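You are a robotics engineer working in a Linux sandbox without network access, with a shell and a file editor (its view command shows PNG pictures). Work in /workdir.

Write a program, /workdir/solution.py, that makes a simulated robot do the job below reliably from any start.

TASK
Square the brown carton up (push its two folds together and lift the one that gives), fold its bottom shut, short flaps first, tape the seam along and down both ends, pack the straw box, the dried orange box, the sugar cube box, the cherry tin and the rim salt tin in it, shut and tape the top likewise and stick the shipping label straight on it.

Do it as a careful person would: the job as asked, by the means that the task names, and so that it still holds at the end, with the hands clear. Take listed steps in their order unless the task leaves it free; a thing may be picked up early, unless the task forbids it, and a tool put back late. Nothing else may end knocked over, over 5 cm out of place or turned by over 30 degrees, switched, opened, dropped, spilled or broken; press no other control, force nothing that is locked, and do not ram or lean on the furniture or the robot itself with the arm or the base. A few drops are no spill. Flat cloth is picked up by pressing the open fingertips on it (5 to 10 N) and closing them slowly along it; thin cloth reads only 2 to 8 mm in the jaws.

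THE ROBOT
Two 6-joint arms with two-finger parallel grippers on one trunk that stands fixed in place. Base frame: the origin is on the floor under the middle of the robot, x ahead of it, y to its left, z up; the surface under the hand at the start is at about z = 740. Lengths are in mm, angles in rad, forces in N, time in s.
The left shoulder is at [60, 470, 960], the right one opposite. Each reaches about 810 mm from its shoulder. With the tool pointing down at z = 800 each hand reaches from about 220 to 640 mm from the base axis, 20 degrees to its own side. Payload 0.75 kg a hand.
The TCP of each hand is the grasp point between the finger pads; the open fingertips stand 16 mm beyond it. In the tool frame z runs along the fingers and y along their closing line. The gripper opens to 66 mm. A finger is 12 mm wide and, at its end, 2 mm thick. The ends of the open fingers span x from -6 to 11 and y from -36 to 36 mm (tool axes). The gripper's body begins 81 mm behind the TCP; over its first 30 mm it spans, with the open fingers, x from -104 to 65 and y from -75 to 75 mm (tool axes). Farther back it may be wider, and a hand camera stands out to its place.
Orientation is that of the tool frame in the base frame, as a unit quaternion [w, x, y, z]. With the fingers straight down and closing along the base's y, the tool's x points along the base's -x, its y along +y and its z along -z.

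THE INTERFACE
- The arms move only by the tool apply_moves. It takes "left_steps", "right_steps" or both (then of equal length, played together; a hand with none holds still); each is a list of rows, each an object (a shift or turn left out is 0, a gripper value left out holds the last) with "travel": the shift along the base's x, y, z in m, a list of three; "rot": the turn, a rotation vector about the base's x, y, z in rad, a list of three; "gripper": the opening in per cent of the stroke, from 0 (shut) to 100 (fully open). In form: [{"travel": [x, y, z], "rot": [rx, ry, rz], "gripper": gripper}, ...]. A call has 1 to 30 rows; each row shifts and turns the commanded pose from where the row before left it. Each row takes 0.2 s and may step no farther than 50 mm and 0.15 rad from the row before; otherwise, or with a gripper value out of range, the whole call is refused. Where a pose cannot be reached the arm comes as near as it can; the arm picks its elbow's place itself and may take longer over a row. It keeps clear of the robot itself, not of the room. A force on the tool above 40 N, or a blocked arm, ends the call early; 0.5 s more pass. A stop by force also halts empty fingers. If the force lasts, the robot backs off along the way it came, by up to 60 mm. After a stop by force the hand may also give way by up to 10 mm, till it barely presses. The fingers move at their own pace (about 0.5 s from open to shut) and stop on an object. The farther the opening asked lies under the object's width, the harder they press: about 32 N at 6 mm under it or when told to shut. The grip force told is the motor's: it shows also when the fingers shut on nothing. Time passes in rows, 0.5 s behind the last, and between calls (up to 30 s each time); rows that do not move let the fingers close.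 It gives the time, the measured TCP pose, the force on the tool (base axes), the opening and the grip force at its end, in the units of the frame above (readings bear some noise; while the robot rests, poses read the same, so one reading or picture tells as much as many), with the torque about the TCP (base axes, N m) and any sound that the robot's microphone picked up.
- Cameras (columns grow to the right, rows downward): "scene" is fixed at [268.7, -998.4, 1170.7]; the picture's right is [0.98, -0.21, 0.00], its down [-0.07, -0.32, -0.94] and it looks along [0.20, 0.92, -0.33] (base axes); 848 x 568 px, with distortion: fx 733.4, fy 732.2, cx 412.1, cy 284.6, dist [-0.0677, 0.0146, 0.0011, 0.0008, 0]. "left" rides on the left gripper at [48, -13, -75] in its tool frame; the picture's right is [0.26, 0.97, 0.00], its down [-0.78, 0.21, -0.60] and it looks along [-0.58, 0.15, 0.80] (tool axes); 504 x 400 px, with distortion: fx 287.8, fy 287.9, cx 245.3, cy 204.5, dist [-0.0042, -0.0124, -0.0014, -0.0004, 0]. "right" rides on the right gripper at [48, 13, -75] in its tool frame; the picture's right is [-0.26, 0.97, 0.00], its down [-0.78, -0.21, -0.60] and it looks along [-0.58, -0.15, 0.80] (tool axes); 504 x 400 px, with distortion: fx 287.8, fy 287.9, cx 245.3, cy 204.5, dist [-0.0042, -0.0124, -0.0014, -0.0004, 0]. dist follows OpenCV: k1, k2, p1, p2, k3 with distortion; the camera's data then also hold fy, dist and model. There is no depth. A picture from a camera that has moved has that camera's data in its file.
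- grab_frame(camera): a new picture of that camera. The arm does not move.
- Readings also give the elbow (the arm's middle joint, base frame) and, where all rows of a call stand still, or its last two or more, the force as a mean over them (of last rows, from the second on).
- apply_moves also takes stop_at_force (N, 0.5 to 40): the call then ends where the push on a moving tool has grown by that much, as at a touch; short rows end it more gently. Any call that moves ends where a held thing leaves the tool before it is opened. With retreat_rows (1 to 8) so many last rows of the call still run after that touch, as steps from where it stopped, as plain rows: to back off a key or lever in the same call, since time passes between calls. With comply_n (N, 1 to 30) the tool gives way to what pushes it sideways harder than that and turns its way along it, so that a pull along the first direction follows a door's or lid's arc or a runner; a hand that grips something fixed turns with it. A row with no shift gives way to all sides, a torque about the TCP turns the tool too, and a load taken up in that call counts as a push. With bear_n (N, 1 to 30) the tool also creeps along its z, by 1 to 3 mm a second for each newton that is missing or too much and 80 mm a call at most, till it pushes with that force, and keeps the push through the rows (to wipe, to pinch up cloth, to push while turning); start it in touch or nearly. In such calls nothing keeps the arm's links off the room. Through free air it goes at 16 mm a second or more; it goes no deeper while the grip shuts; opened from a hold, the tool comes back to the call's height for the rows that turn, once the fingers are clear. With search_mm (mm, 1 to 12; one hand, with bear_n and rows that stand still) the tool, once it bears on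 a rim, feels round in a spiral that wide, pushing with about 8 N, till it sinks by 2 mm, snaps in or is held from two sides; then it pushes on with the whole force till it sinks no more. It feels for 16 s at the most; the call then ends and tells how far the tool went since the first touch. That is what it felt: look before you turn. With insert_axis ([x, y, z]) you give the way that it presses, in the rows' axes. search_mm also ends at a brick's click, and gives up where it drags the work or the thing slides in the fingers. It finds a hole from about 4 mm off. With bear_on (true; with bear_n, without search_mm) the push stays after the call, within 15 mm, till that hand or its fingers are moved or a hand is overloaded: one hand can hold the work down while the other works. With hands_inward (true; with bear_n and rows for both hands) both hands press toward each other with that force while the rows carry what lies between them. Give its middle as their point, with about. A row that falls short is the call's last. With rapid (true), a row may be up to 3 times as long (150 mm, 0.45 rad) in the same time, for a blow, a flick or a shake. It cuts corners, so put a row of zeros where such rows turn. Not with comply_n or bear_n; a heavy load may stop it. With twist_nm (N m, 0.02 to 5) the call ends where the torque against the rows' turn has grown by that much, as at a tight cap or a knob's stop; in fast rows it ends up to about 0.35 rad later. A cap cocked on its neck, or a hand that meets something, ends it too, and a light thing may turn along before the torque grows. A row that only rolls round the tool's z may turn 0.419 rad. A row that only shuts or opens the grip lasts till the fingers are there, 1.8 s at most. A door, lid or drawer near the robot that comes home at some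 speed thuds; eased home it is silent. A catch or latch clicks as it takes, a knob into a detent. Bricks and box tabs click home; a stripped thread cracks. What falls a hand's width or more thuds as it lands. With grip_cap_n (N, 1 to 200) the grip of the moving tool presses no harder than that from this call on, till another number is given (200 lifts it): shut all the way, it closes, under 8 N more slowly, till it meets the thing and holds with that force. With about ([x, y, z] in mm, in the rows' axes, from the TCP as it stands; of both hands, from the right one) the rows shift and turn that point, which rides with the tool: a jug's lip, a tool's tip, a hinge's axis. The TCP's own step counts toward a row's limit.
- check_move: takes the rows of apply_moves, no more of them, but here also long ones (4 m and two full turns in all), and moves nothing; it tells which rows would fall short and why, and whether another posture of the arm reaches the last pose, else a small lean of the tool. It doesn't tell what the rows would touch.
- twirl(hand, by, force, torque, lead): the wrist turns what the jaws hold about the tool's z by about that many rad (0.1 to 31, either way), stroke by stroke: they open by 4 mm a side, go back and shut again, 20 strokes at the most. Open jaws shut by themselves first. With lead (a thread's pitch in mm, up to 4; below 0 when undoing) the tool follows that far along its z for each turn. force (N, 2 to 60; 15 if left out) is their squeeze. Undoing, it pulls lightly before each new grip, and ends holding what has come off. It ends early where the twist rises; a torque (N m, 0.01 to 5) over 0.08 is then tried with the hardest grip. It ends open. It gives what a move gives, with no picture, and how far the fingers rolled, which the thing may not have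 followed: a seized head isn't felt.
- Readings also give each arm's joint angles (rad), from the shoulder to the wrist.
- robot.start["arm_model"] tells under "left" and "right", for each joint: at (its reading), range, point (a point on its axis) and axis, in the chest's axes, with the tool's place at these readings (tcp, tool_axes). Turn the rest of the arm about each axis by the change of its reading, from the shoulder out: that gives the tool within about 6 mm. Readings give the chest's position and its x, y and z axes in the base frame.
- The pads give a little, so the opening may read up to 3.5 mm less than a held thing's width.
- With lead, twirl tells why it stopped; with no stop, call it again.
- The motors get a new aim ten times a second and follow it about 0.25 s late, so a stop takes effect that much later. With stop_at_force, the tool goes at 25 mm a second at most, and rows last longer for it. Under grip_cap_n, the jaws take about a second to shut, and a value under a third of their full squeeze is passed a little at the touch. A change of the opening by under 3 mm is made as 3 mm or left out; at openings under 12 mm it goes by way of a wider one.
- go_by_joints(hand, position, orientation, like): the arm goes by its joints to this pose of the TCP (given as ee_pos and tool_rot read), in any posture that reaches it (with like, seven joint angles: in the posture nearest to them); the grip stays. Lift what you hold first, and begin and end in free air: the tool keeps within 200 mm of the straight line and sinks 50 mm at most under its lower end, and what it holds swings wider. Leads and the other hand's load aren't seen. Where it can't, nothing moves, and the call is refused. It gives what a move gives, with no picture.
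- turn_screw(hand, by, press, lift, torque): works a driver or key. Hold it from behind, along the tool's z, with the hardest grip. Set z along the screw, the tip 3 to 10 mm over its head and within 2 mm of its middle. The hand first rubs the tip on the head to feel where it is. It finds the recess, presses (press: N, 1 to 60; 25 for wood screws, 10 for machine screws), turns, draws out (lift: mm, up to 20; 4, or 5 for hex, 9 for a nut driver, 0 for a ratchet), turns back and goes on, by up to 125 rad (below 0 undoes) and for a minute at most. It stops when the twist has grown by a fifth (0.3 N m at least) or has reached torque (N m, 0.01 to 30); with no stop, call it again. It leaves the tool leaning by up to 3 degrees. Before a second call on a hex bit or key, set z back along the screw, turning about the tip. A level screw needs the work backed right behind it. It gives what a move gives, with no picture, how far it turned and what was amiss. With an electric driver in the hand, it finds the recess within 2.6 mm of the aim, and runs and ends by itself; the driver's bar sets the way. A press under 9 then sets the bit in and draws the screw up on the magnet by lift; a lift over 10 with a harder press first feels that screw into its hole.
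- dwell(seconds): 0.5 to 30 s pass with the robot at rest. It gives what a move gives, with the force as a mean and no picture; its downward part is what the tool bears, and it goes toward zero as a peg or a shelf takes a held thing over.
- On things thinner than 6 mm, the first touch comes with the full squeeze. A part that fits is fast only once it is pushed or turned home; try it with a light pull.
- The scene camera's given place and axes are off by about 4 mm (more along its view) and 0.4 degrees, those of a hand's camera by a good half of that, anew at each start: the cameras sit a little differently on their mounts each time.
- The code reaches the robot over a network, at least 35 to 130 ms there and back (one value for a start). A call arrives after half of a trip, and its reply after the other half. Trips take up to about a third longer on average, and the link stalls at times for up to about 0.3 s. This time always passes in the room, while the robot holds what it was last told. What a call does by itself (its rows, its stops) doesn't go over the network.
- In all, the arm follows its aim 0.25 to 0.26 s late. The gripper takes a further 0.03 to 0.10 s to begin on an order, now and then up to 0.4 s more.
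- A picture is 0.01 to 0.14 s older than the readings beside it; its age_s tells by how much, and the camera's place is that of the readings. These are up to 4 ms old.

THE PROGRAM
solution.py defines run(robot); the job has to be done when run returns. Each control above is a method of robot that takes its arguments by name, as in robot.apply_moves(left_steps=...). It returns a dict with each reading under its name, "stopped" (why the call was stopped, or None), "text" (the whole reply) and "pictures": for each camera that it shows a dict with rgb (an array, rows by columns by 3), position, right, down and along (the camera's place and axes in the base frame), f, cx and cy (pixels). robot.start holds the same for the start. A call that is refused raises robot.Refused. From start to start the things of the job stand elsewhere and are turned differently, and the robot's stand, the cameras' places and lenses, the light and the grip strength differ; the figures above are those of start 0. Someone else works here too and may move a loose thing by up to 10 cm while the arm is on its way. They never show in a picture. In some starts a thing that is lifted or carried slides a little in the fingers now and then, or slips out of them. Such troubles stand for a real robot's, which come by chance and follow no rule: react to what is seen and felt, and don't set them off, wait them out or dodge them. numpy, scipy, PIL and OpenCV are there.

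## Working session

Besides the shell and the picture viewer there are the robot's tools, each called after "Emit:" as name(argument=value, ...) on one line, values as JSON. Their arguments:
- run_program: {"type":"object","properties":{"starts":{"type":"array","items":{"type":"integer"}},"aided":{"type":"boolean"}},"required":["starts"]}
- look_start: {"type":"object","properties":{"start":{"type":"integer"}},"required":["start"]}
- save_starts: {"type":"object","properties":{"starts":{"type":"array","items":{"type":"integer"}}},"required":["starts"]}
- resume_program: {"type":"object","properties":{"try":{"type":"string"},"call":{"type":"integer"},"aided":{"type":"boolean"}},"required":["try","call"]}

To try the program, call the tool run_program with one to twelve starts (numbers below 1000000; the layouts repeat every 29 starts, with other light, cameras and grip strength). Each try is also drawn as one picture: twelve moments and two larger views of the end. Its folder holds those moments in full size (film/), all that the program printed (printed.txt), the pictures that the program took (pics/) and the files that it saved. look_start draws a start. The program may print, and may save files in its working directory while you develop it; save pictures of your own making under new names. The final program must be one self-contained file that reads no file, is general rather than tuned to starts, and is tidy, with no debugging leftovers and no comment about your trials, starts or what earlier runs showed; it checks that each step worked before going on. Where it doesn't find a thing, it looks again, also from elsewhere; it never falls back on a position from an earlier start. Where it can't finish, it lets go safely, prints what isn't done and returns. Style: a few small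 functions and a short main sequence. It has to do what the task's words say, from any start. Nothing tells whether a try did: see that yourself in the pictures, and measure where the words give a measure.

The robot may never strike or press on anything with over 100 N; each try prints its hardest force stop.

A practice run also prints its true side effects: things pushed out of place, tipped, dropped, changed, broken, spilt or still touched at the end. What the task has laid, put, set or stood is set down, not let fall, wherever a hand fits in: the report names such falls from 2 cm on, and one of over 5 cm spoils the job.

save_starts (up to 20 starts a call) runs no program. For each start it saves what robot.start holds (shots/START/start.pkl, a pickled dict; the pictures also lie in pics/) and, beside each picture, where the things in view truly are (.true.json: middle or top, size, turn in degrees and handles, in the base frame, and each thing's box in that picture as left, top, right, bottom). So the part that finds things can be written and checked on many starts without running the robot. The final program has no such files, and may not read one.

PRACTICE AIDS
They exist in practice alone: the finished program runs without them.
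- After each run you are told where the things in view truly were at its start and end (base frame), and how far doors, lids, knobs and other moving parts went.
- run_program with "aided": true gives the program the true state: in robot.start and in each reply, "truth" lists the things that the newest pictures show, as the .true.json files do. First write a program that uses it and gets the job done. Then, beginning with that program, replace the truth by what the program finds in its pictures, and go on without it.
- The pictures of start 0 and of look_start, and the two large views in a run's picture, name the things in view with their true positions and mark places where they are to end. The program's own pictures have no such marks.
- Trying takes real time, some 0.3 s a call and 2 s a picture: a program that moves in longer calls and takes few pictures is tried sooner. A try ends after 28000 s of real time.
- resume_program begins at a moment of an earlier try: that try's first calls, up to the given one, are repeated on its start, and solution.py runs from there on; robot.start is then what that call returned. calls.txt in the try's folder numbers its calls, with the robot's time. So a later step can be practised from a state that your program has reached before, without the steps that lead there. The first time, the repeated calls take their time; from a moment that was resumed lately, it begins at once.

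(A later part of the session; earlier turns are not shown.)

Emit:
run_program(starts=[212,213,214,215,216,217,218,219,220,221,222,223])

```text
start 212: the program ran to its end; ended at 1225 s after 710 calls; force stops 0; side effects: none; picture: runs/115_start212/film.png
truly, at the start (base frame, mm): brown carton middle [525.0, 185.0, 742.0], turned -90.0 degrees; straw box middle [383.0, 546.0, 753.0], turned -90.0 degrees; brown carton inside top [480.0, 185.0, 828.0], turned -90.0 degrees; dried orange box middle [704.0, 212.0, 757.0], turned -92.0 degrees; sugar cube box middle [499.0, 435.0, 755.0], turned 97.0 degrees; cherry tin middle [638.0, 438.0, 760.0], turned 84.0 degrees; rim salt tin middle [607.0, 576.0, 754.0], turned 12.0 degrees; shipping label middle [615.0, -355.0, 815.0], turned -90.0 degrees; brown carton back bottom flap middle [431.0, 15.0, 752.0], turned to 0.0 degrees (shut 90.0, open 0.0); brown carton right bottom flap middle [435.0, -20.0, 745.0], turned to -0.0 degrees (shut 90.0, open 0.0); brown carton left bottom flap middle [435.0, 220.0, 749.0], turned to 0.0 degrees (shut 90.0, open 0.0); brown carton back wall middle [525.0, 15.0, 752.0], turned to 178.0 degrees (shut 90.0, open 0.0); brown carton front bottom flap middle [431.0, 185.0, 742.0], turned to 0.0 degrees (shut 90.0, open 0.0); brown carton left wall middle [525.0, 220.0, 749.0], turned to 2.0 degrees (shut 90.0, open 0.0); brown carton back top flap middle [619.0, 15.0, 752.0], turned to 0.0 degrees (shut 90.0, open 0.0)
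truly, at the end (base frame, mm): brown carton middle [389.0, -76.0, 792.0], turned 150.0 degrees; shipping label middle [389.0, -21.0, 845.0], turned 60.0 degrees; grooved post middle [393.0, -615.0, 797.0], turned 0.0 degrees; grooved post middle [395.0, -703.0, 797.0], turned -90.0 degrees; pink star pane middle [480.0, -660.0, 799.0], turned -90.0 degrees; light bar middle [312.0, -665.0, 748.0], turned -90.0 degrees; mirror pane middle [525.0, -660.0, 799.0], turned -90.0 degrees
truly, parts that move: brown carton back bottom flap turns from 90 (shut) to 0 (open) degrees: 0 at the start, 0 to 90.3 on the way, 90 at the end; brown carton right bottom flap turns from 90 (shut) to 0 (open) degrees: -0 at the start, -0 to 126.9 on the way, 89.7 at the end; brown carton left bottom flap turns from 90 (shut) to 0 (open) degrees: 0 at the start, -1 to 124.9 on the way, 89.7 at the end; brown carton back wall turns from 90 (shut) to 0 (open) degrees: 178 at the start, 45 to 178 on the way, 92.2 at the end; brown carton front bottom flap turns from 90 (shut) to 0 (open) degrees: 0 at the start, -0.5 to 90.3 on the way, 90 at the end; brown carton left wall turns from 90 (shut) to 0 (open) degrees: 2 at the start, 2 to 135 on the way, 87.8 at the end; brown carton back top flap turns from 90 (shut) to 0 (open) degrees: 0 at the start, 0 to 90.3 on the way, 89.9 at the end; brown carton left top flap turns from 90 (shut) to 0 (open) degrees: 0 at the start, 0 to 129.4 on the way, 89.9 at the end
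Trying again, as the sugar cube box seems to have been moved.
The carton is packed, taped and labelled.

start 213: the program ran to its end; ended at 1384 s after 760 calls; force stops 0; side effects: none; picture: runs/115_start213/film.png
truly, at the start (base frame, mm): brown carton middle [425.0, 85.0, 742.0], turned -90.0 degrees; straw box middle [324.0, 382.0, 753.0], turned 137.0 degrees; brown carton inside top [380.0, 85.0, 828.0], turned -90.0 degrees; dried orange box middle [403.0, 270.0, 757.0], turned -170.0 degrees; sugar cube box middle [440.0, 425.0, 755.0], turned -164.0 degrees; cherry tin middle [587.0, 371.0, 760.0], turned 177.0 degrees; rim salt tin middle [609.0, 100.0, 754.0], turned 29.0 degrees; shipping label middle [515.0, -455.0, 815.0], turned -90.0 degrees; brown carton back bottom flap middle [331.0, -85.0, 752.0], turned to 0.0 degrees (shut 90.0, open 0.0); brown carton back wall middle [425.0, -85.0, 752.0], turned to 178.0 degrees (shut 90.0, open 0.0); brown carton right bottom flap middle [335.0, -120.0, 745.0], turned to -0.0 degrees (shut 90.0, open 0.0); brown carton front bottom flap middle [331.0, 85.0, 742.0], turned to 0.0 degrees (shut 90.0, open 0.0); brown carton right wall middle [425.0, -120.0, 745.0], turned to 2.0 degrees (shut 90.0, open 0.0); brown carton left bottom flap middle [335.0, 120.0, 749.0], turned to 0.0 degrees (shut 90.0, open 0.0); brown carton left wall middle [425.0, 120.0, 749.0], turned to 2.0 degrees (shut 90.0, open 0.0); brown carton back top flap middle [519.0, -85.0, 752.0], turned to 0.0 degrees (shut 90.0, open 0.0)
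truly, at the end (base frame, mm): brown carton middle [378.0, -157.0, 792.0], turned 148.0 degrees; shipping label middle [387.0, -107.0, 845.0], turned 57.0 degrees; grooved post middle [293.0, -715.0, 797.0], turned 0.0 degrees; red tape gun middle [467.0, -316.0, 769.0], turned 5.0 degrees; label feeder middle [541.0, -455.0, 777.0], turned -90.0 degrees; brown carton front top flap middle [401.0, -121.0, 843.0], turned to 90.0 degrees (shut 90.0, open 0.0); pink star pane middle [380.0, -760.0, 799.0], turned -90.0 degrees
truly, parts that move: brown carton back bottom flap turns from 90 (shut) to 0 (open) degrees: 0 at the start, -1.5 to 90.4 on the way, 90 at the end; brown carton back wall turns from 90 (shut) to 0 (open) degrees: 178 at the start, 45 to 178 on the way, 90.9 at the end; brown carton right bottom flap turns from 90 (shut) to 0 (open) degrees: -0 at the start, -0 to 130.8 on the way, 89.7 at the end; brown carton front bottom flap turns from 90 (shut) to 0 (open) degrees: 0 at the start, -1.5 to 90.3 on the way, 90 at the end; brown carton right wall turns from 90 (shut) to 0 (open) degrees: 2 at the start, 2 to 135 on the way, 89.1 at the end; brown carton left bottom flap turns from 90 (shut) to 0 (open) degrees: 0 at the start, 0 to 127.5 on the way, 89.7 at the end; brown carton left wall turns from 90 (shut) to 0 (open) degrees: 2 at the start, 2 to 135 on the way, 89.1 at the end; brown carton back top flap turns from 90 (shut) to 0 (open) degrees: 0 at the start, -0.9 to 90.3 on the way, 89.9 at the end
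Trying again, as the dried orange box seems to have been moved.
Trying again, as the dried orange box seems to have been moved.
Trying again, as the dried orange box seems to have been moved.
Trying again, as the straw box seems to have been moved.
The carton is packed, taped and labelled.

start 214: the program ran to its end; ended at 1247 s after 720 calls; force stops 0; side effects: none; picture: runs/115_start214/film.png
truly, at the start (base frame, mm): straw box middle [314.0, 294.0, 753.0], turned 51.0 degrees; brown carton inside top [317.0, -9.0, 828.0], turned -63.0 degrees; dried orange box middle [441.0, 288.0, 757.0], turned -171.0 degrees; sugar cube box middle [576.0, 175.0, 755.0], turned 166.0 degrees; cherry tin middle [422.0, 422.0, 760.0], turned -68.0 degrees; rim salt tin middle [553.0, 364.0, 754.0], turned -127.0 degrees; shipping label middle [564.0, -554.0, 815.0], turned -58.0 degrees; brown carton left bottom flap middle [261.0, 2.0, 749.0], turned to 0.0 degrees (shut 90.0, open 0.0); brown carton front bottom flap middle [273.0, -31.0, 742.0], turned to 0.0 degrees (shut 90.0, open 0.0); brown carton left top flap middle [421.0, 83.0, 749.0], turned to 0.0 degrees (shut 90.0, open 0.0); brown carton left wall middle [341.0, 43.0, 749.0], turned to 2.0 degrees (shut 90.0, open 0.0); brown carton back bottom flap middle [350.0, -183.0, 752.0], turned to 0.0 degrees (shut 90.0, open 0.0); brown carton back wall middle [433.0, -140.0, 752.0], turned to 178.0 degrees (shut 90.0, open 0.0); brown carton right bottom flap middle [369.0, -212.0, 745.0], turned to -0.0 degrees (shut 90.0, open 0.0); brown carton front top flap middle [441.0, 54.0, 742.0], turned to 0.0 degrees (shut 90.0, open 0.0); brown carton back top flap middle [517.0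, -98.0, 752.0], turned to 0.0 degrees (shut 90.0, open 0.0)
truly, at the end (base frame, mm): brown carton middle [367.0, -149.0, 792.0], turned 147.0 degrees; shipping label middle [368.0, -97.0, 845.0], turned 56.0 degrees; red tape gun middle [466.0, -346.0, 769.0], turned 0.0 degrees; brown carton front top flap middle [390.0, -113.0, 843.0], turned to 90.1 degrees (shut 90.0, open 0.0); grooved post middle [293.0, -765.0, 797.0], turned 0.0 degrees; label feeder middle [586.0, -540.0, 777.0], turned -58.0 degrees
truly, parts that move: brown carton left bottom flap turns from 90 (shut) to 0 (open) degrees: 0 at the start, 0 to 125.6 on the way, 89.7 at the end; brown carton front bottom flap turns from 90 (shut) to 0 (open) degrees: 0 at the start, -0.3 to 90.3 on the way, 90 at the end; brown carton left top flap turns from 90 (shut) to 0 (open) degrees: 0 at the start, 0 to 131 on the way, 89.8 at the end; brown carton left wall turns from 90 (shut) to 0 (open) degrees: 2 at the start, 2 to 135 on the way, 87.8 at the end; brown carton back bottom flap turns from 90 (shut) to 0 (open) degrees: 0 at the start, -2.5 to 90.3 on the way, 90 at the end; brown carton back wall turns from 90 (shut) to 0 (open) degrees: 178 at the start, 45 to 178 on the way, 92.2 at the end; brown carton right bottom flap turns from 90 (shut) to 0 (open) degrees: -0 at the start, -0 to 128.5 on the way, 89.7 at the end; brown carton front top flap turns from 90 (shut) to 0 (open) degrees: 0 at the start, -0.1 to 90.3 on the way, 90.1 at the end
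Trying again, as the dried orange box seems to have been moved.
The carton is packed, taped and labelled.

start 215: the program ran to its end; ended at 1560 s after 936 calls; force stops 0; side effects: none; picture: runs/115_start215/film.png
truly, at the start (base frame, mm): brown carton middle [483.0, -50.0, 742.0], turned -105.0 degrees; straw box middle [305.0, 193.0, 753.0], turned -84.0 degrees; brown carton inside top [440.0, -39.0, 828.0], turned -105.0 degrees; dried orange box middle [647.0, 265.0, 757.0], turned 161.0 degrees; sugar cube box middle [479.0, 191.0, 755.0], turned 87.0 degrees; cherry tin middle [422.0, 322.0, 760.0], turned 55.0 degrees; rim salt tin middle [537.0, 365.0, 754.0], turned -148.0 degrees; shipping label middle [386.0, -570.0, 815.0], turned -115.0 degrees; brown carton back bottom flap middle [349.0, -190.0, 752.0], turned to 0.0 degrees (shut 90.0, open 0.0); brown carton front bottom flap middle [392.0, -26.0, 742.0], turned to 0.0 degrees (shut 90.0, open 0.0); brown carton right bottom flap middle [344.0, -225.0, 745.0], turned to -0.0 degrees (shut 90.0, open 0.0); brown carton left bottom flap middle [405.0, 7.0, 749.0], turned to 0.0 degrees (shut 90.0, open 0.0); brown carton back wall middle [440.0, -214.0, 752.0], turned to 178.0 degrees (shut 90.0, open 0.0); brown carton left wall middle [492.0, -16.0, 749.0], turned to 2.0 degrees (shut 90.0, open 0.0); brown carton back top flap middle [531.0, -238.0, 752.0], turned to 0.0 degrees (shut 90.0, open 0.0); brown carton front top flap middle [574.0, -74.0, 742.0], turned to 0.0 degrees (shut 90.0, open 0.0)
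truly, at the end (base frame, mm): brown carton middle [366.0, -146.0, 792.0], turned 148.0 degrees; shipping label middle [370.0, -94.0, 845.0], turned 59.0 degrees; label feeder middle [409.0, -581.0, 777.0], turned -115.0 degrees; brown carton front top flap middle [388.0, -110.0, 843.0], turned to 90.2 degrees (shut 90.0, open 0.0); red tape gun middle [553.0, -414.0, 769.0], turned -15.0 degrees
truly, parts that move: brown carton back bottom flap turns from 90 (shut) to 0 (open) degrees: 0 at the start, 0 to 90.3 on the way, 90 at the end; brown carton front bottom flap turns from 90 (shut) to 0 (open) degrees: 0 at the start, -0.2 to 90.3 on the way, 90 at the end; brown carton right bottom flap turns from 90 (shut) to 0 (open) degrees: -0 at the start, -0 to 130.2 on the way, 89.7 at the end; brown carton left bottom flap turns from 90 (shut) to 0 (open) degrees: 0 at the start, 0 to 124.3 on the way, 89.7 at the end; brown carton back wall turns from 90 (shut) to 0 (open) degrees: 178 at the start, 45 to 178 on the way, 92.2 at the end; brown carton left wall turns from 90 (shut) to 0 (open) degrees: 2 at the start, 2 to 135 on the way, 87.8 at the end; brown carton back top flap turns from 90 (shut) to 0 (open) degrees: 0 at the start, -0.1 to 90.3 on the way, 89.9 at the end; brown carton front top flap turns from 90 (shut) to 0 (open) degrees: 0 at the start, -0.6 to 90.3 on the way, 90.2 at the end
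Trying again, as the carton's folds did not give.
Trying again, as the tape does not cover the seam and both ends.
Trying again, as the tape does not cover the seam and both ends.
The carton is packed, taped and labelled.

start 216: the program ran to its end; ended at 1277 s after 706 calls; force stops 0; side effects: none; picture: runs/115_start216/film.png
truly, at the start (base frame, mm): straw box middle [326.0, 300.0, 753.0], turned -69.0 degrees; brown carton inside top [377.0, 60.0, 828.0], turned -74.0 degrees; dried orange box middle [610.0, 389.0, 757.0], turned 115.0 degrees; sugar cube box middle [585.0, 193.0, 755.0], turned -86.0 degrees; cherry tin middle [448.0, 294.0, 760.0], turned -69.0 degrees; rim salt tin middle [447.0, 402.0, 754.0], turned 39.0 degrees; shipping label middle [470.0, -509.0, 815.0], turned -97.0 degrees; brown carton back bottom flap middle [375.0, -116.0, 752.0], turned to 0.0 degrees (shut 90.0, open 0.0); brown carton front bottom flap middle [330.0, 47.0, 742.0], turned to 0.0 degrees (shut 90.0, open 0.0); brown carton right bottom flap middle [388.0, -149.0, 745.0], turned to -0.0 degrees (shut 90.0, open 0.0); brown carton back wall middle [466.0, -91.0, 752.0], turned to 178.0 degrees (shut 90.0, open 0.0); brown carton left bottom flap middle [324.0, 82.0, 749.0], turned to 0.0 degrees (shut 90.0, open 0.0); brown carton right wall middle [475.0, -125.0, 745.0], turned to 2.0 degrees (shut 90.0, open 0.0); brown carton left wall middle [411.0, 106.0, 749.0], turned to 2.0 degrees (shut 90.0, open 0.0); brown carton back top flap middle [556.0, -66.0, 752.0], turned to 0.0 degrees (shut 90.0, open 0.0); brown carton left top flap middle [497.0, 130.0, 749.0], turned to 0.0 degrees (shut 90.0, open 0.0)
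truly, at the end (base frame, mm): brown carton middle [361.0, -145.0, 792.0], turned 146.0 degrees; shipping label middle [369.0, -91.0, 845.0], turned 57.0 degrees; label feeder middle [496.0, -512.0, 777.0], turned -97.0 degrees; brown carton front top flap middle [385.0, -109.0, 843.0], turned to 90.2 degrees (shut 90.0, open 0.0); grooved post middle [343.0, -765.0, 797.0], turned 0.0 degrees; red tape gun middle [539.0, -320.0, 769.0], turned -6.0 degrees
truly, parts that move: brown carton back bottom flap turns from 90 (shut) to 0 (open) degrees: 0 at the start, 0 to 90.3 on the way, 90 at the end; brown carton front bottom flap turns from 90 (shut) to 0 (open) degrees: 0 at the start, -0.4 to 90.3 on the way, 90 at the end; brown carton right bottom flap turns from 90 (shut) to 0 (open) degrees: -0 at the start, -0 to 132.6 on the way, 89.7 at the end; brown carton back wall turns from 90 (shut) to 0 (open) degrees: 178 at the start, 45 to 178 on the way, 92.1 at the end; brown carton left bottom flap turns from 90 (shut) to 0 (open) degrees: 0 at the start, 0 to 126.3 on the way, 89.7 at the end; brown carton right wall turns from 90 (shut) to 0 (open) degrees: 2 at the start, 2 to 135 on the way, 87.9 at the end; brown carton left wall turns from 90 (shut) to 0 (open) degrees: 2 at the start, 2 to 135 on the way, 87.9 at the end; brown carton back top flap turns from 90 (shut) to 0 (open) degrees: 0 at the start, -0.8 to 90.3 on the way, 89.8 at the end
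Trying again, as the cherry tin seems to have been moved.
The carton is packed, taped and labelled.

start 217: the program ran to its end; ended at 1276 s after 755 calls; force stops 0; side effects: none; picture: runs/115_start217/film.png
truly, at the start (base frame, mm): brown carton middle [475.0, 35.0, 742.0], turned -90.0 degrees; straw box middle [330.0, 314.0, 753.0], turned 73.0 degrees; brown carton inside top [430.0, 35.0, 828.0], turned -90.0 degrees; dried orange box middle [449.0, 207.0, 757.0], turned -167.0 degrees; sugar cube box middle [652.0, 278.0, 755.0], turned 129.0 degrees; cherry tin middle [457.0, 295.0, 760.0], turned -115.0 degrees; rim salt tin middle [619.0, 406.0, 754.0], turned -14.0 degrees; shipping label middle [565.0, -505.0, 815.0], turned -90.0 degrees; brown carton front bottom flap middle [381.0, 35.0, 742.0], turned to 0.0 degrees (shut 90.0, open 0.0); brown carton back bottom flap middle [381.0, -135.0, 752.0], turned to 0.0 degrees (shut 90.0, open 0.0); brown carton left bottom flap middle [385.0, 70.0, 749.0], turned to 0.0 degrees (shut 90.0, open 0.0); brown carton back wall middle [475.0, -135.0, 752.0], turned to 178.0 degrees (shut 90.0, open 0.0); brown carton left wall middle [475.0, 70.0, 749.0], turned to 2.0 degrees (shut 90.0, open 0.0); brown carton front top flap middle [569.0, 35.0, 742.0], turned to 0.0 degrees (shut 90.0, open 0.0); brown carton back top flap middle [569.0, -135.0, 752.0], turned to 0.0 degrees (shut 90.0, open 0.0); brown carton left top flap middle [565.0, 70.0, 749.0], turned to 0.0 degrees (shut 90.0, open 0.0)
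truly, at the end (base frame, mm): brown carton middle [372.0, -149.0, 792.0], turned 149.0 degrees; shipping label middle [378.0, -93.0, 845.0], turned 59.0 degrees; red tape gun middle [522.0, -370.0, 769.0], turned -6.0 degrees; brown carton front top flap middle [395.0, -112.0, 843.0], turned to 90.1 degrees (shut 90.0, open 0.0); grooved post middle [343.0, -765.0, 797.0], turned 0.0 degrees
truly, parts that move: brown carton front bottom flap turns from 90 (shut) to 0 (open) degrees: 0 at the start, -0.4 to 90.3 on the way, 90 at the end; brown carton back bottom flap turns from 90 (shut) to 0 (open) degrees: 0 at the start, 0 to 90.3 on the way, 90 at the end; brown carton left bottom flap turns from 90 (shut) to 0 (open) degrees: 0 at the start, 0 to 122.5 on the way, 89.7 at the end; brown carton back wall turns from 90 (shut) to 0 (open) degrees: 178 at the start, 45 to 178 on the way, 92.2 at the end; brown carton left wall turns from 90 (shut) to 0 (open) degrees: 2 at the start, 2 to 135 on the way, 87.8 at the end; brown carton front top flap turns from 90 (shut) to 0 (open) degrees: 0 at the start, -0.5 to 90.3 on the way, 90.1 at the end; brown carton back top flap turns from 90 (shut) to 0 (open) degrees: 0 at the start, -0.5 to 90.3 on the way, 90 at the end; brown carton left top flap turns from 90 (shut) to 0 (open) degrees: 0 at the start, -1.8 to 128.5 on the way, 89.9 at the end
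Trying again, as the rim salt tin seems to have been moved.
The carton is packed, taped and labelled.

start 218: the program ran to its end; ended at 1190 s after 700 calls; force stops 0; side effects: none; picture: runs/115_start218/film.png
truly, at the start (base frame, mm): brown carton middle [475.0, 35.0, 742.0], turned -90.0 degrees; straw box middle [349.0, 298.0, 753.0], turned 59.0 degrees; brown carton inside top [430.0, 35.0, 828.0], turned -90.0 degrees; dried orange box middle [481.0, 279.0, 757.0], turned -100.0 degrees; sugar cube box middle [612.0, 260.0, 755.0], turned -36.0 degrees; cherry tin middle [444.0, 461.0, 760.0], turned -102.0 degrees; rim salt tin middle [615.0, 423.0, 754.0], turned 101.0 degrees; shipping label middle [565.0, -505.0, 815.0], turned -90.0 degrees; brown carton back bottom flap middle [381.0, -135.0, 752.0], turned to 0.0 degrees (shut 90.0, open 0.0); brown carton front bottom flap middle [381.0, 35.0, 742.0], turned to 0.0 degrees (shut 90.0, open 0.0); brown carton left bottom flap middle [385.0, 70.0, 749.0], turned to 0.0 degrees (shut 90.0, open 0.0); brown carton back wall middle [475.0, -135.0, 752.0], turned to 178.0 degrees (shut 90.0, open 0.0); brown carton left wall middle [475.0, 70.0, 749.0], turned to 2.0 degrees (shut 90.0, open 0.0); brown carton back top flap middle [569.0, -135.0, 752.0], turned to 0.0 degrees (shut 90.0, open 0.0); brown carton front top flap middle [569.0, 35.0, 742.0], turned to 0.0 degrees (shut 90.0, open 0.0); brown carton left top flap middle [565.0, 70.0, 749.0], turned to 0.0 degrees (shut 90.0, open 0.0)
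truly, at the end (base frame, mm): brown carton middle [369.0, -145.0, 792.0], turned 148.0 degrees; shipping label middle [371.0, -92.0, 845.0], turned 57.0 degrees; red tape gun middle [518.0, -370.0, 769.0], turned -3.0 degrees; brown carton front top flap middle [392.0, -108.0, 843.0], turned to 90.2 degrees (shut 90.0, open 0.0); grooved post middle [343.0, -765.0, 797.0], turned 0.0 degrees; label feeder middle [591.0, -505.0, 777.0], turned -90.0 degrees
truly, parts that move: brown carton back bottom flap turns from 90 (shut) to 0 (open) degrees: 0 at the start, 0 to 90.3 on the way, 90 at the end; brown carton front bottom flap turns from 90 (shut) to 0 (open) degrees: 0 at the start, -0.6 to 90.3 on the way, 90 at the end; brown carton left bottom flap turns from 90 (shut) to 0 (open) degrees: 0 at the start, 0 to 126.3 on the way, 89.7 at the end; brown carton back wall turns from 90 (shut) to 0 (open) degrees: 178 at the start, 45 to 178 on the way, 92.2 at the end; brown carton left wall turns from 90 (shut) to 0 (open) degrees: 2 at the start, 2 to 135 on the way, 87.8 at the end; brown carton back top flap turns from 90 (shut) to 0 (open) degrees: 0 at the start, -0.4 to 90.3 on the way, 89.9 at the end; brown carton front top flap turns from 90 (shut) to 0 (open) degrees: 0 at the start, -0.5 to 90.3 on the way, 90.2 at the end; brown carton left top flap turns from 90 (shut) to 0 (open) degrees: 0 at the start, -1.4 to 131.4 on the way, 89.9 at the end
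The carton is packed, taped and labelled.

start 219: the program ran to its end; ended at 1435 s after 868 calls; force stops 0; side effects: none; picture: runs/115_start219/film.png
truly, at the start (base frame, mm): brown carton middle [395.0, 58.0, 742.0], turned -93.0 degrees; straw box middle [354.0, 527.0, 753.0], turned -168.0 degrees; brown carton inside top [351.0, 60.0, 828.0], turned -93.0 degrees; dried orange box middle [498.0, 527.0, 757.0], turned -91.0 degrees; sugar cube box middle [434.0, 272.0, 755.0], turned -102.0 degrees; cherry tin middle [314.0, 348.0, 760.0], turned 148.0 degrees; rim salt tin middle [511.0, 336.0, 754.0], turned 175.0 degrees; shipping label middle [390.0, -481.0, 815.0], turned -124.0 degrees; brown carton front bottom flap middle [302.0, 63.0, 742.0], turned to 0.0 degrees (shut 90.0, open 0.0); brown carton left bottom flap middle [308.0, 98.0, 749.0], turned to 0.0 degrees (shut 90.0, open 0.0); brown carton back bottom flap middle [292.0, -107.0, 752.0], turned to 0.0 degrees (shut 90.0, open 0.0); brown carton left wall middle [397.0, 93.0, 749.0], turned to 2.0 degrees (shut 90.0, open 0.0); brown carton back wall middle [385.0, -112.0, 752.0], turned to 178.0 degrees (shut 90.0, open 0.0); brown carton left top flap middle [487.0, 87.0, 749.0], turned to 0.0 degrees (shut 90.0, open 0.0); brown carton front top flap middle [489.0, 52.0, 742.0], turned to 0.0 degrees (shut 90.0, open 0.0); brown carton back top flap middle [479.0, -118.0, 752.0], turned to 0.0 degrees (shut 90.0, open 0.0)
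truly, at the end (base frame, mm): brown carton middle [359.0, -146.0, 792.0], turned 148.0 degrees; shipping label middle [362.0, -93.0, 845.0], turned 57.0 degrees; label feeder middle [411.0, -496.0, 777.0], turned -124.0 degrees; grooved post middle [243.0, -715.0, 797.0], turned 0.0 degrees; red tape gun middle [478.0, -309.0, 769.0], turned 1.0 degrees; brown carton front top flap middle [382.0, -110.0, 843.0], turned to 90.1 degrees (shut 90.0, open 0.0); pink star pane middle [330.0, -760.0, 799.0], turned -90.0 degrees; mirror pane middle [375.0, -760.0, 799.0], turned -90.0 degrees; brown carton left top flap middle [469.0, -115.0, 839.0], turned to 89.9 degrees (shut 90.0, open 0.0)
truly, parts that move: brown carton front bottom flap turns from 90 (shut) to 0 (open) degrees: 0 at the start, -1.4 to 90.3 on the way, 90 at the end; brown carton left bottom flap turns from 90 (shut) to 0 (open) degrees: 0 at the start, 0 to 124.4 on the way, 89.7 at the end; brown carton back bottom flap turns from 90 (shut) to 0 (open) degrees: 0 at the start, -1.2 to 90.3 on the way, 90 at the end; brown carton left wall turns from 90 (shut) to 0 (open) degrees: 2 at the start, 2 to 135 on the way, 87.8 at the end; brown carton back wall turns from 90 (shut) to 0 (open) degrees: 178 at the start, 45 to 178 on the way, 92.2 at the end; brown carton left top flap turns from 90 (shut) to 0 (open) degrees: 0 at the start, -0.7 to 128.2 on the way, 89.9 at the end; brown carton front top flap turns from 90 (shut) to 0 (open) degrees: 0 at the start, 0 to 90.3 on the way, 90.1 at the end; brown carton back top flap turns from 90 (shut) to 0 (open) degrees: 0 at the start, -0.2 to 90.3 on the way, 89.9 at the end
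Trying again, as the tape does not cover the seam and both ends.
Trying again, as the dried orange box seems to have been moved.
The carton is packed, taped and labelled.

start 220: the program ran to its end; ended at 1290 s after 770 calls; force stops 0; side effects: none; picture: runs/115_start220/film.png
truly, at the start (base frame, mm): brown carton middle [448.0, 111.0, 742.0], turned -108.0 degrees; straw box middle [476.0, 555.0, 753.0], turned -27.0 degrees; brown carton inside top [405.0, 125.0, 828.0], turned -108.0 degrees; dried orange box middle [336.0, 322.0, 757.0], turned -80.0 degrees; sugar cube box middle [629.0, 339.0, 755.0], turned 85.0 degrees; cherry tin middle [355.0, 502.0, 760.0], turned -154.0 degrees; rim salt tin middle [518.0, 297.0, 754.0], turned -115.0 degrees; shipping label middle [478.0, -448.0, 815.0], turned -82.0 degrees; pink star pane middle [380.0, -710.0, 799.0], turned -90.0 degrees; mirror pane middle [425.0, -710.0, 799.0], turned -90.0 degrees; grooved post middle [293.0, -665.0, 797.0], turned 0.0 degrees; blue star pane middle [470.0, -710.0, 799.0], turned -90.0 degrees; pane holder middle [425.0, -710.0, 756.0], turned -90.0 degrees; grooved post middle [295.0, -753.0, 797.0], turned -90.0 degrees; label feeder middle [504.0, -445.0, 777.0], turned -82.0 degrees; light bar middle [212.0, -715.0, 748.0], turned -90.0 degrees
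truly, at the end (base frame, mm): brown carton middle [358.0, -90.0, 792.0], turned 157.0 degrees; shipping label middle [358.0, -37.0, 845.0], turned 67.0 degrees; grooved post middle [293.0, -665.0, 797.0], turned 0.0 degrees; label feeder middle [504.0, -445.0, 777.0], turned -82.0 degrees; pink star pane middle [380.0, -710.0, 799.0], turned -90.0 degrees; mirror pane middle [425.0, -710.0, 799.0], turned -90.0 degrees; grooved post middle [295.0, -753.0, 797.0], turned -90.0 degrees; blue star pane middle [470.0, -710.0, 799.0], turned -90.0 degrees; light bar middle [212.0, -715.0, 748.0], turned -90.0 degrees
truly, parts that move: brown carton left bottom flap turns from 90 (shut) to 0 (open) degrees: 0 at the start, 0 to 126 on the way, 89.7 at the end; brown carton front bottom flap turns from 90 (shut) to 0 (open) degrees: 0 at the start, -0.5 to 90.3 on the way, 90 at the end; brown carton left wall turns from 90 (shut) to 0 (open) degrees: 2 at the start, 2 to 135 on the way, 87.8 at the end; brown carton back wall turns from 90 (shut) to 0 (open) degrees: 178 at the start, 45 to 178 on the way, 92.2 at the end; brown carton right bottom flap turns from 90 (shut) to 0 (open) degrees: -0 at the start, -0 to 130.6 on the way, 89.7 at the end; brown carton back bottom flap turns from 90 (shut) to 0 (open) degrees: 0 at the start, 0 to 90.3 on the way, 90 at the end; brown carton back top flap turns from 90 (shut) to 0 (open) degrees: 0 at the start, -0.8 to 90.3 on the way, 89.9 at the end; brown carton front top flap turns from 90 (shut) to 0 (open) degrees: 0 at the start, -0.9 to 90.3 on the way, 90.2 at the end
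The carton is packed, taped and labelled.

start 221: the program ran to its end; ended at 1297 s after 747 calls; force stops 0; side effects: none; picture: runs/115_start221/film.png
truly, at the start (base frame, mm): brown carton middle [475.0, 35.0, 742.0], turned -90.0 degrees; straw box middle [315.0, 312.0, 753.0], turned -88.0 degrees; brown carton inside top [430.0, 35.0, 828.0], turned -90.0 degrees; dried orange box middle [634.0, 414.0, 757.0], turned 46.0 degrees; sugar cube box middle [645.0, 194.0, 755.0], turned 172.0 degrees; cherry tin middle [525.0, 387.0, 760.0], turned 39.0 degrees; rim salt tin middle [553.0, 275.0, 754.0], turned -145.0 degrees; shipping label middle [565.0, -505.0, 815.0], turned -90.0 degrees; brown carton back bottom flap middle [381.0, -135.0, 752.0], turned to 0.0 degrees (shut 90.0, open 0.0); brown carton back wall middle [475.0, -135.0, 752.0], turned to 178.0 degrees (shut 90.0, open 0.0); brown carton front bottom flap middle [381.0, 35.0, 742.0], turned to 0.0 degrees (shut 90.0, open 0.0); brown carton left bottom flap middle [385.0, 70.0, 749.0], turned to 0.0 degrees (shut 90.0, open 0.0); brown carton left wall middle [475.0, 70.0, 749.0], turned to 2.0 degrees (shut 90.0, open 0.0); brown carton back top flap middle [569.0, -135.0, 752.0], turned to 0.0 degrees (shut 90.0, open 0.0); brown carton left top flap middle [565.0, 70.0, 749.0], turned to 0.0 degrees (shut 90.0, open 0.0); brown carton front top flap middle [569.0, 35.0, 742.0], turned to 0.0 degrees (shut 90.0, open 0.0)
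truly, at the end (base frame, mm): brown carton middle [371.0, -147.0, 792.0], turned 147.0 degrees; shipping label middle [379.0, -96.0, 845.0], turned 57.0 degrees; red tape gun middle [530.0, -377.0, 769.0], turned -6.0 degrees; brown carton front top flap middle [395.0, -111.0, 843.0], turned to 90.1 degrees (shut 90.0, open 0.0); label feeder middle [591.0, -505.0, 777.0], turned -90.0 degrees; grooved post middle [343.0, -765.0, 797.0], turned 0.0 degrees
truly, parts that move: brown carton back bottom flap turns from 90 (shut) to 0 (open) degrees: 0 at the start, -1.5 to 90.3 on the way, 90 at the end; brown carton back wall turns from 90 (shut) to 0 (open) degrees: 178 at the start, 45 to 178 on the way, 91.5 at the end; brown carton front bottom flap turns from 90 (shut) to 0 (open) degrees: 0 at the start, -1.4 to 90.3 on the way, 90 at the end; brown carton left bottom flap turns from 90 (shut) to 0 (open) degrees: 0 at the start, 0 to 126.1 on the way, 89.7 at the end; brown carton left wall turns from 90 (shut) to 0 (open) degrees: 2 at the start, 2 to 135 on the way, 88.5 at the end; brown carton back top flap turns from 90 (shut) to 0 (open) degrees: 0 at the start, -0.4 to 90.3 on the way, 89.9 at the end; brown carton left top flap turns from 90 (shut) to 0 (open) degrees: 0 at the start, -2.1 to 131.5 on the way, 89.8 at the end; brown carton front top flap turns from 90 (shut) to 0 (open) degrees: 0 at the start, -1.2 to 90.3 on the way, 90.1 at the end
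Trying again, as the sugar cube box seems to have been moved.
The carton is packed, taped and labelled.

start 222: the program ran to its end; ended at 1422 s after 787 calls; force stops 0; side effects: none; picture: runs/115_start222/film.png
truly, at the start (base frame, mm): brown carton middle [375.0, -15.0, 742.0], turned -90.0 degrees; straw box middle [330.0, 192.0, 753.0], turned -117.0 degrees; brown carton inside top [330.0, -15.0, 828.0], turned -90.0 degrees; dried orange box middle [557.0, 307.0, 757.0], turned -117.0 degrees; sugar cube box middle [553.0, -103.0, 755.0], turned -68.0 degrees; cherry tin middle [418.0, 332.0, 760.0], turned 9.0 degrees; rim salt tin middle [458.0, 171.0, 754.0], turned -150.0 degrees; shipping label middle [465.0, -555.0, 815.0], turned -90.0 degrees; brown carton left wall middle [375.0, 20.0, 749.0], turned to 2.0 degrees (shut 90.0, open 0.0); brown carton left top flap middle [465.0, 20.0, 749.0], turned to 0.0 degrees (shut 90.0, open 0.0); brown carton left bottom flap middle [285.0, 20.0, 749.0], turned to 0.0 degrees (shut 90.0, open 0.0); brown carton back wall middle [375.0, -185.0, 752.0], turned to 178.0 degrees (shut 90.0, open 0.0); brown carton back bottom flap middle [281.0, -185.0, 752.0], turned to 0.0 degrees (shut 90.0, open 0.0); brown carton front top flap middle [469.0, -15.0, 742.0], turned to 0.0 degrees (shut 90.0, open 0.0); brown carton front bottom flap middle [281.0, -15.0, 742.0], turned to 0.0 degrees (shut 90.0, open 0.0); brown carton right bottom flap middle [285.0, -220.0, 745.0], turned to -0.0 degrees (shut 90.0, open 0.0)
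truly, at the end (base frame, mm): brown carton middle [360.0, -143.0, 792.0], turned 145.0 degrees; shipping label middle [363.0, -91.0, 845.0], turned 55.0 degrees; red tape gun middle [410.0, -399.0, 769.0], turned 20.0 degrees; label feeder middle [491.0, -555.0, 777.0], turned -90.0 degrees; brown carton front top flap middle [385.0, -107.0, 843.0], turned to 90.1 degrees (shut 90.0, open 0.0)
truly, parts that move: brown carton left wall turns from 90 (shut) to 0 (open) degrees: 2 at the start, 2 to 135 on the way, 87.8 at the end; brown carton left top flap turns from 90 (shut) to 0 (open) degrees: 0 at the start, 0 to 127.5 on the way, 89.8 at the end; brown carton left bottom flap turns from 90 (shut) to 0 (open) degrees: 0 at the start, 0 to 129.5 on the way, 89.7 at the end; brown carton back wall turns from 90 (shut) to 0 (open) degrees: 178 at the start, 45 to 178 on the way, 92.2 at the end; brown carton back bottom flap turns from 90 (shut) to 0 (open) degrees: 0 at the start, -1.5 to 90.3 on the way, 90 at the end; brown carton front top flap turns from 90 (shut) to 0 (open) degrees: 0 at the start, -0.7 to 90.3 on the way, 90.1 at the end; brown carton front bottom flap turns from 90 (shut) to 0 (open) degrees: 0 at the start, -1.5 to 90.3 on the way, 90 at the end; brown carton right bottom flap turns from 90 (shut) to 0 (open) degrees: -0 at the start, -0 to 129.1 on the way, 89.7 at the end
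Trying again, as the sugar cube box seems to have been moved.
The carton is packed, taped and labelled.

start 223: the program ran to its end; ended at 1414 s after 844 calls; force stops 0; side effects: none; picture: runs/115_start223/film.png
truly, at the start (base frame, mm): brown carton middle [475.0, 35.0, 742.0], turned -90.0 degrees; straw box middle [332.0, 392.0, 753.0], turned -63.0 degrees; brown carton inside top [430.0, 35.0, 828.0], turned -90.0 degrees; dried orange box middle [469.0, 246.0, 757.0], turned -124.0 degrees; sugar cube box middle [604.0, 300.0, 755.0], turned -103.0 degrees; cherry tin middle [592.0, 426.0, 760.0], turned 17.0 degrees; rim salt tin middle [630.0, 192.0, 754.0], turned 78.0 degrees; shipping label middle [565.0, -505.0, 815.0], turned -90.0 degrees; brown carton left bottom flap middle [385.0, 70.0, 749.0], turned to 0.0 degrees (shut 90.0, open 0.0); brown carton left wall middle [475.0, 70.0, 749.0], turned to 2.0 degrees (shut 90.0, open 0.0); brown carton front bottom flap middle [381.0, 35.0, 742.0], turned to 0.0 degrees (shut 90.0, open 0.0); brown carton back bottom flap middle [381.0, -135.0, 752.0], turned to 0.0 degrees (shut 90.0, open 0.0); brown carton right bottom flap middle [385.0, -170.0, 745.0], turned to -0.0 degrees (shut 90.0, open 0.0); brown carton back wall middle [475.0, -135.0, 752.0], turned to 178.0 degrees (shut 90.0, open 0.0); brown carton left top flap middle [565.0, 70.0, 749.0], turned to 0.0 degrees (shut 90.0, open 0.0); brown carton front top flap middle [569.0, 35.0, 742.0], turned to 0.0 degrees (shut 90.0, open 0.0)
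truly, at the end (base frame, mm): brown carton middle [367.0, -139.0, 792.0], turned 147.0 degrees; shipping label middle [375.0, -86.0, 845.0], turned 56.0 degrees; red tape gun middle [520.0, -370.0, 769.0], turned -6.0 degrees; brown carton front top flap middle [391.0, -103.0, 843.0], turned to 90.2 degrees (shut 90.0, open 0.0); label feeder middle [591.0, -505.0, 777.0], turned -90.0 degrees; grooved post middle [343.0, -765.0, 797.0], turned 0.0 degrees
truly, parts that move: brown carton left bottom flap turns from 90 (shut) to 0 (open) degrees: 0 at the start, 0 to 118.9 on the way, 89.7 at the end; brown carton left wall turns from 90 (shut) to 0 (open) degrees: 2 at the start, 2 to 135 on the way, 87.8 at the end; brown carton front bottom flap turns from 90 (shut) to 0 (open) degrees: 0 at the start, -0.6 to 90.3 on the way, 90 at the end; brown carton back bottom flap turns from 90 (shut) to 0 (open) degrees: 0 at the start, -0.8 to 90.3 on the way, 90 at the end; brown carton right bottom flap turns from 90 (shut) to 0 (open) degrees: -0 at the start, -0 to 130.8 on the way, 89.7 at the end; brown carton back wall turns from 90 (shut) to 0 (open) degrees: 178 at the start, 45 to 178 on the way, 92.2 at the end; brown carton left top flap turns from 90 (shut) to 0 (open) degrees: 0 at the start, -1.9 to 130.6 on the way, 89.9 at the end; brown carton front top flap turns from 90 (shut) to 0 (open) degrees: 0 at the start, -1 to 90.3 on the way, 90.2 at the end
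Trying again, as the dried orange box seems to have been moved.
Trying again, as the rim salt tin seems to have been moved.
Trying again, as the tape gun does not sit well in the hand.
Trying again, as the tape gun is not back in its place.
The carton is packed, taped and labelled.
```

```bash
cd /workdir; cat t64.py fe.py; python3 fe.py 115 && cp v/m.png v/fe115.png; python3 t64.py 115 && cp v/m.png v/tape115.png; ls -la v/*115*
```

```text
# t64.py run [starts]: the tape-check pictures of the ends (found by camera pose)
import sys,glob,cv2,numpy as np,os,json
rows=[]
for d in sorted(glob.glob(f'runs/{sys.argv[1]}_start*')):
    if sys.argv[2:] and d.split('start')[1] not in sys.argv[2:]: continue
    fs=sorted((int(os.path.basename(f).split('_')[0]),f) for f in glob.glob(d+'/pics/*.png') if 'scene' not in f)
    for i in range(3,len(fs)):
        n=[fs[i-k][0] for k in (3,2,1,0)]; c=[fs[i-k][1].split('_')[-1][0] for k in (3,2,1,0)]
        if c==list('lrrl') and n[1]-n[0]==1 and n[2]-n[1]<=4 and 2<n[3]-n[2]<=5:
            for k,cc in((1,(170,130)),(0,(240,150))):
                im=cv2.imread(fs[i-k][1]); im=cv2.resize(cv2.getRectSubPix(im,(280,280),cc),(200,200),interpolation=cv2.INTER_AREA); im=(255*(im/255.)**.6).astype(np.uint8)
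                cv2.putText(im,d.split('start')[1]+' '+str(fs[i-k][0]),(3,14),0,.5,(0,255,255),1); rows.append(im)
rows+=[rows[0]*0]*(-len(rows)%8); cv2.imwrite('v/m.png',np.vstack([np.hstack(rows[k:k+8]) for k in range(0,len(rows),8)])); print(len(rows))
# fe.py run : the carton in the last film frame of each try, enlarged
import cv2,glob,sys,numpy as np
ims=[]
for d in sorted(glob.glob(f'runs/{sys.argv[1]}_start*')):
    f=sorted(glob.glob(d+'/film/*.png'))[int(sys.argv[2]) if len(sys.argv)>2 else -1]; im=cv2.imread(f); h,w=im.shape[:2]
    b=cv2.GaussianBlur(im.astype(np.float32),(0,0),1)+4; m=((np.log(b[...,2]/b[...,0])>.75)&(np.abs(np.log(b[...,1]/np.sqrt(b[...,0]*b[...,2]))-.05)<.15)&(b[...,2]>60)).astype(np.float32)
    y,x=np.unravel_index(cv2.GaussianBlur(m,(0,0),22).argmax(),m.shape); r=int(w*.115)
    c=cv2.resize(cv2.getRectSubPix(im,(2*r,2*r),(float(x),float(y))),(360,360),interpolation=cv2.INTER_CUBIC); c=(255*(c/255.)**.6).astype(np.uint8)
    cv2.putText(c,d.split('start')[1],(5,25),0,.8,(255,255,255),2); ims.append(c)
ims+=[ims[0]*0]*(-len(ims)%4); cv2.imwrite('v/m.png',np.vstack([np.hstack(ims[k:k+4]) for k in range(0,len(ims),4)])); print(h,w)
400 640
64
-rw-r--r-- 1 agent agent 1295140 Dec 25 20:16 v/fe115.png
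-rw-r--r-- 1 agent agent 3305041 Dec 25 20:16 v/tape115.png
```

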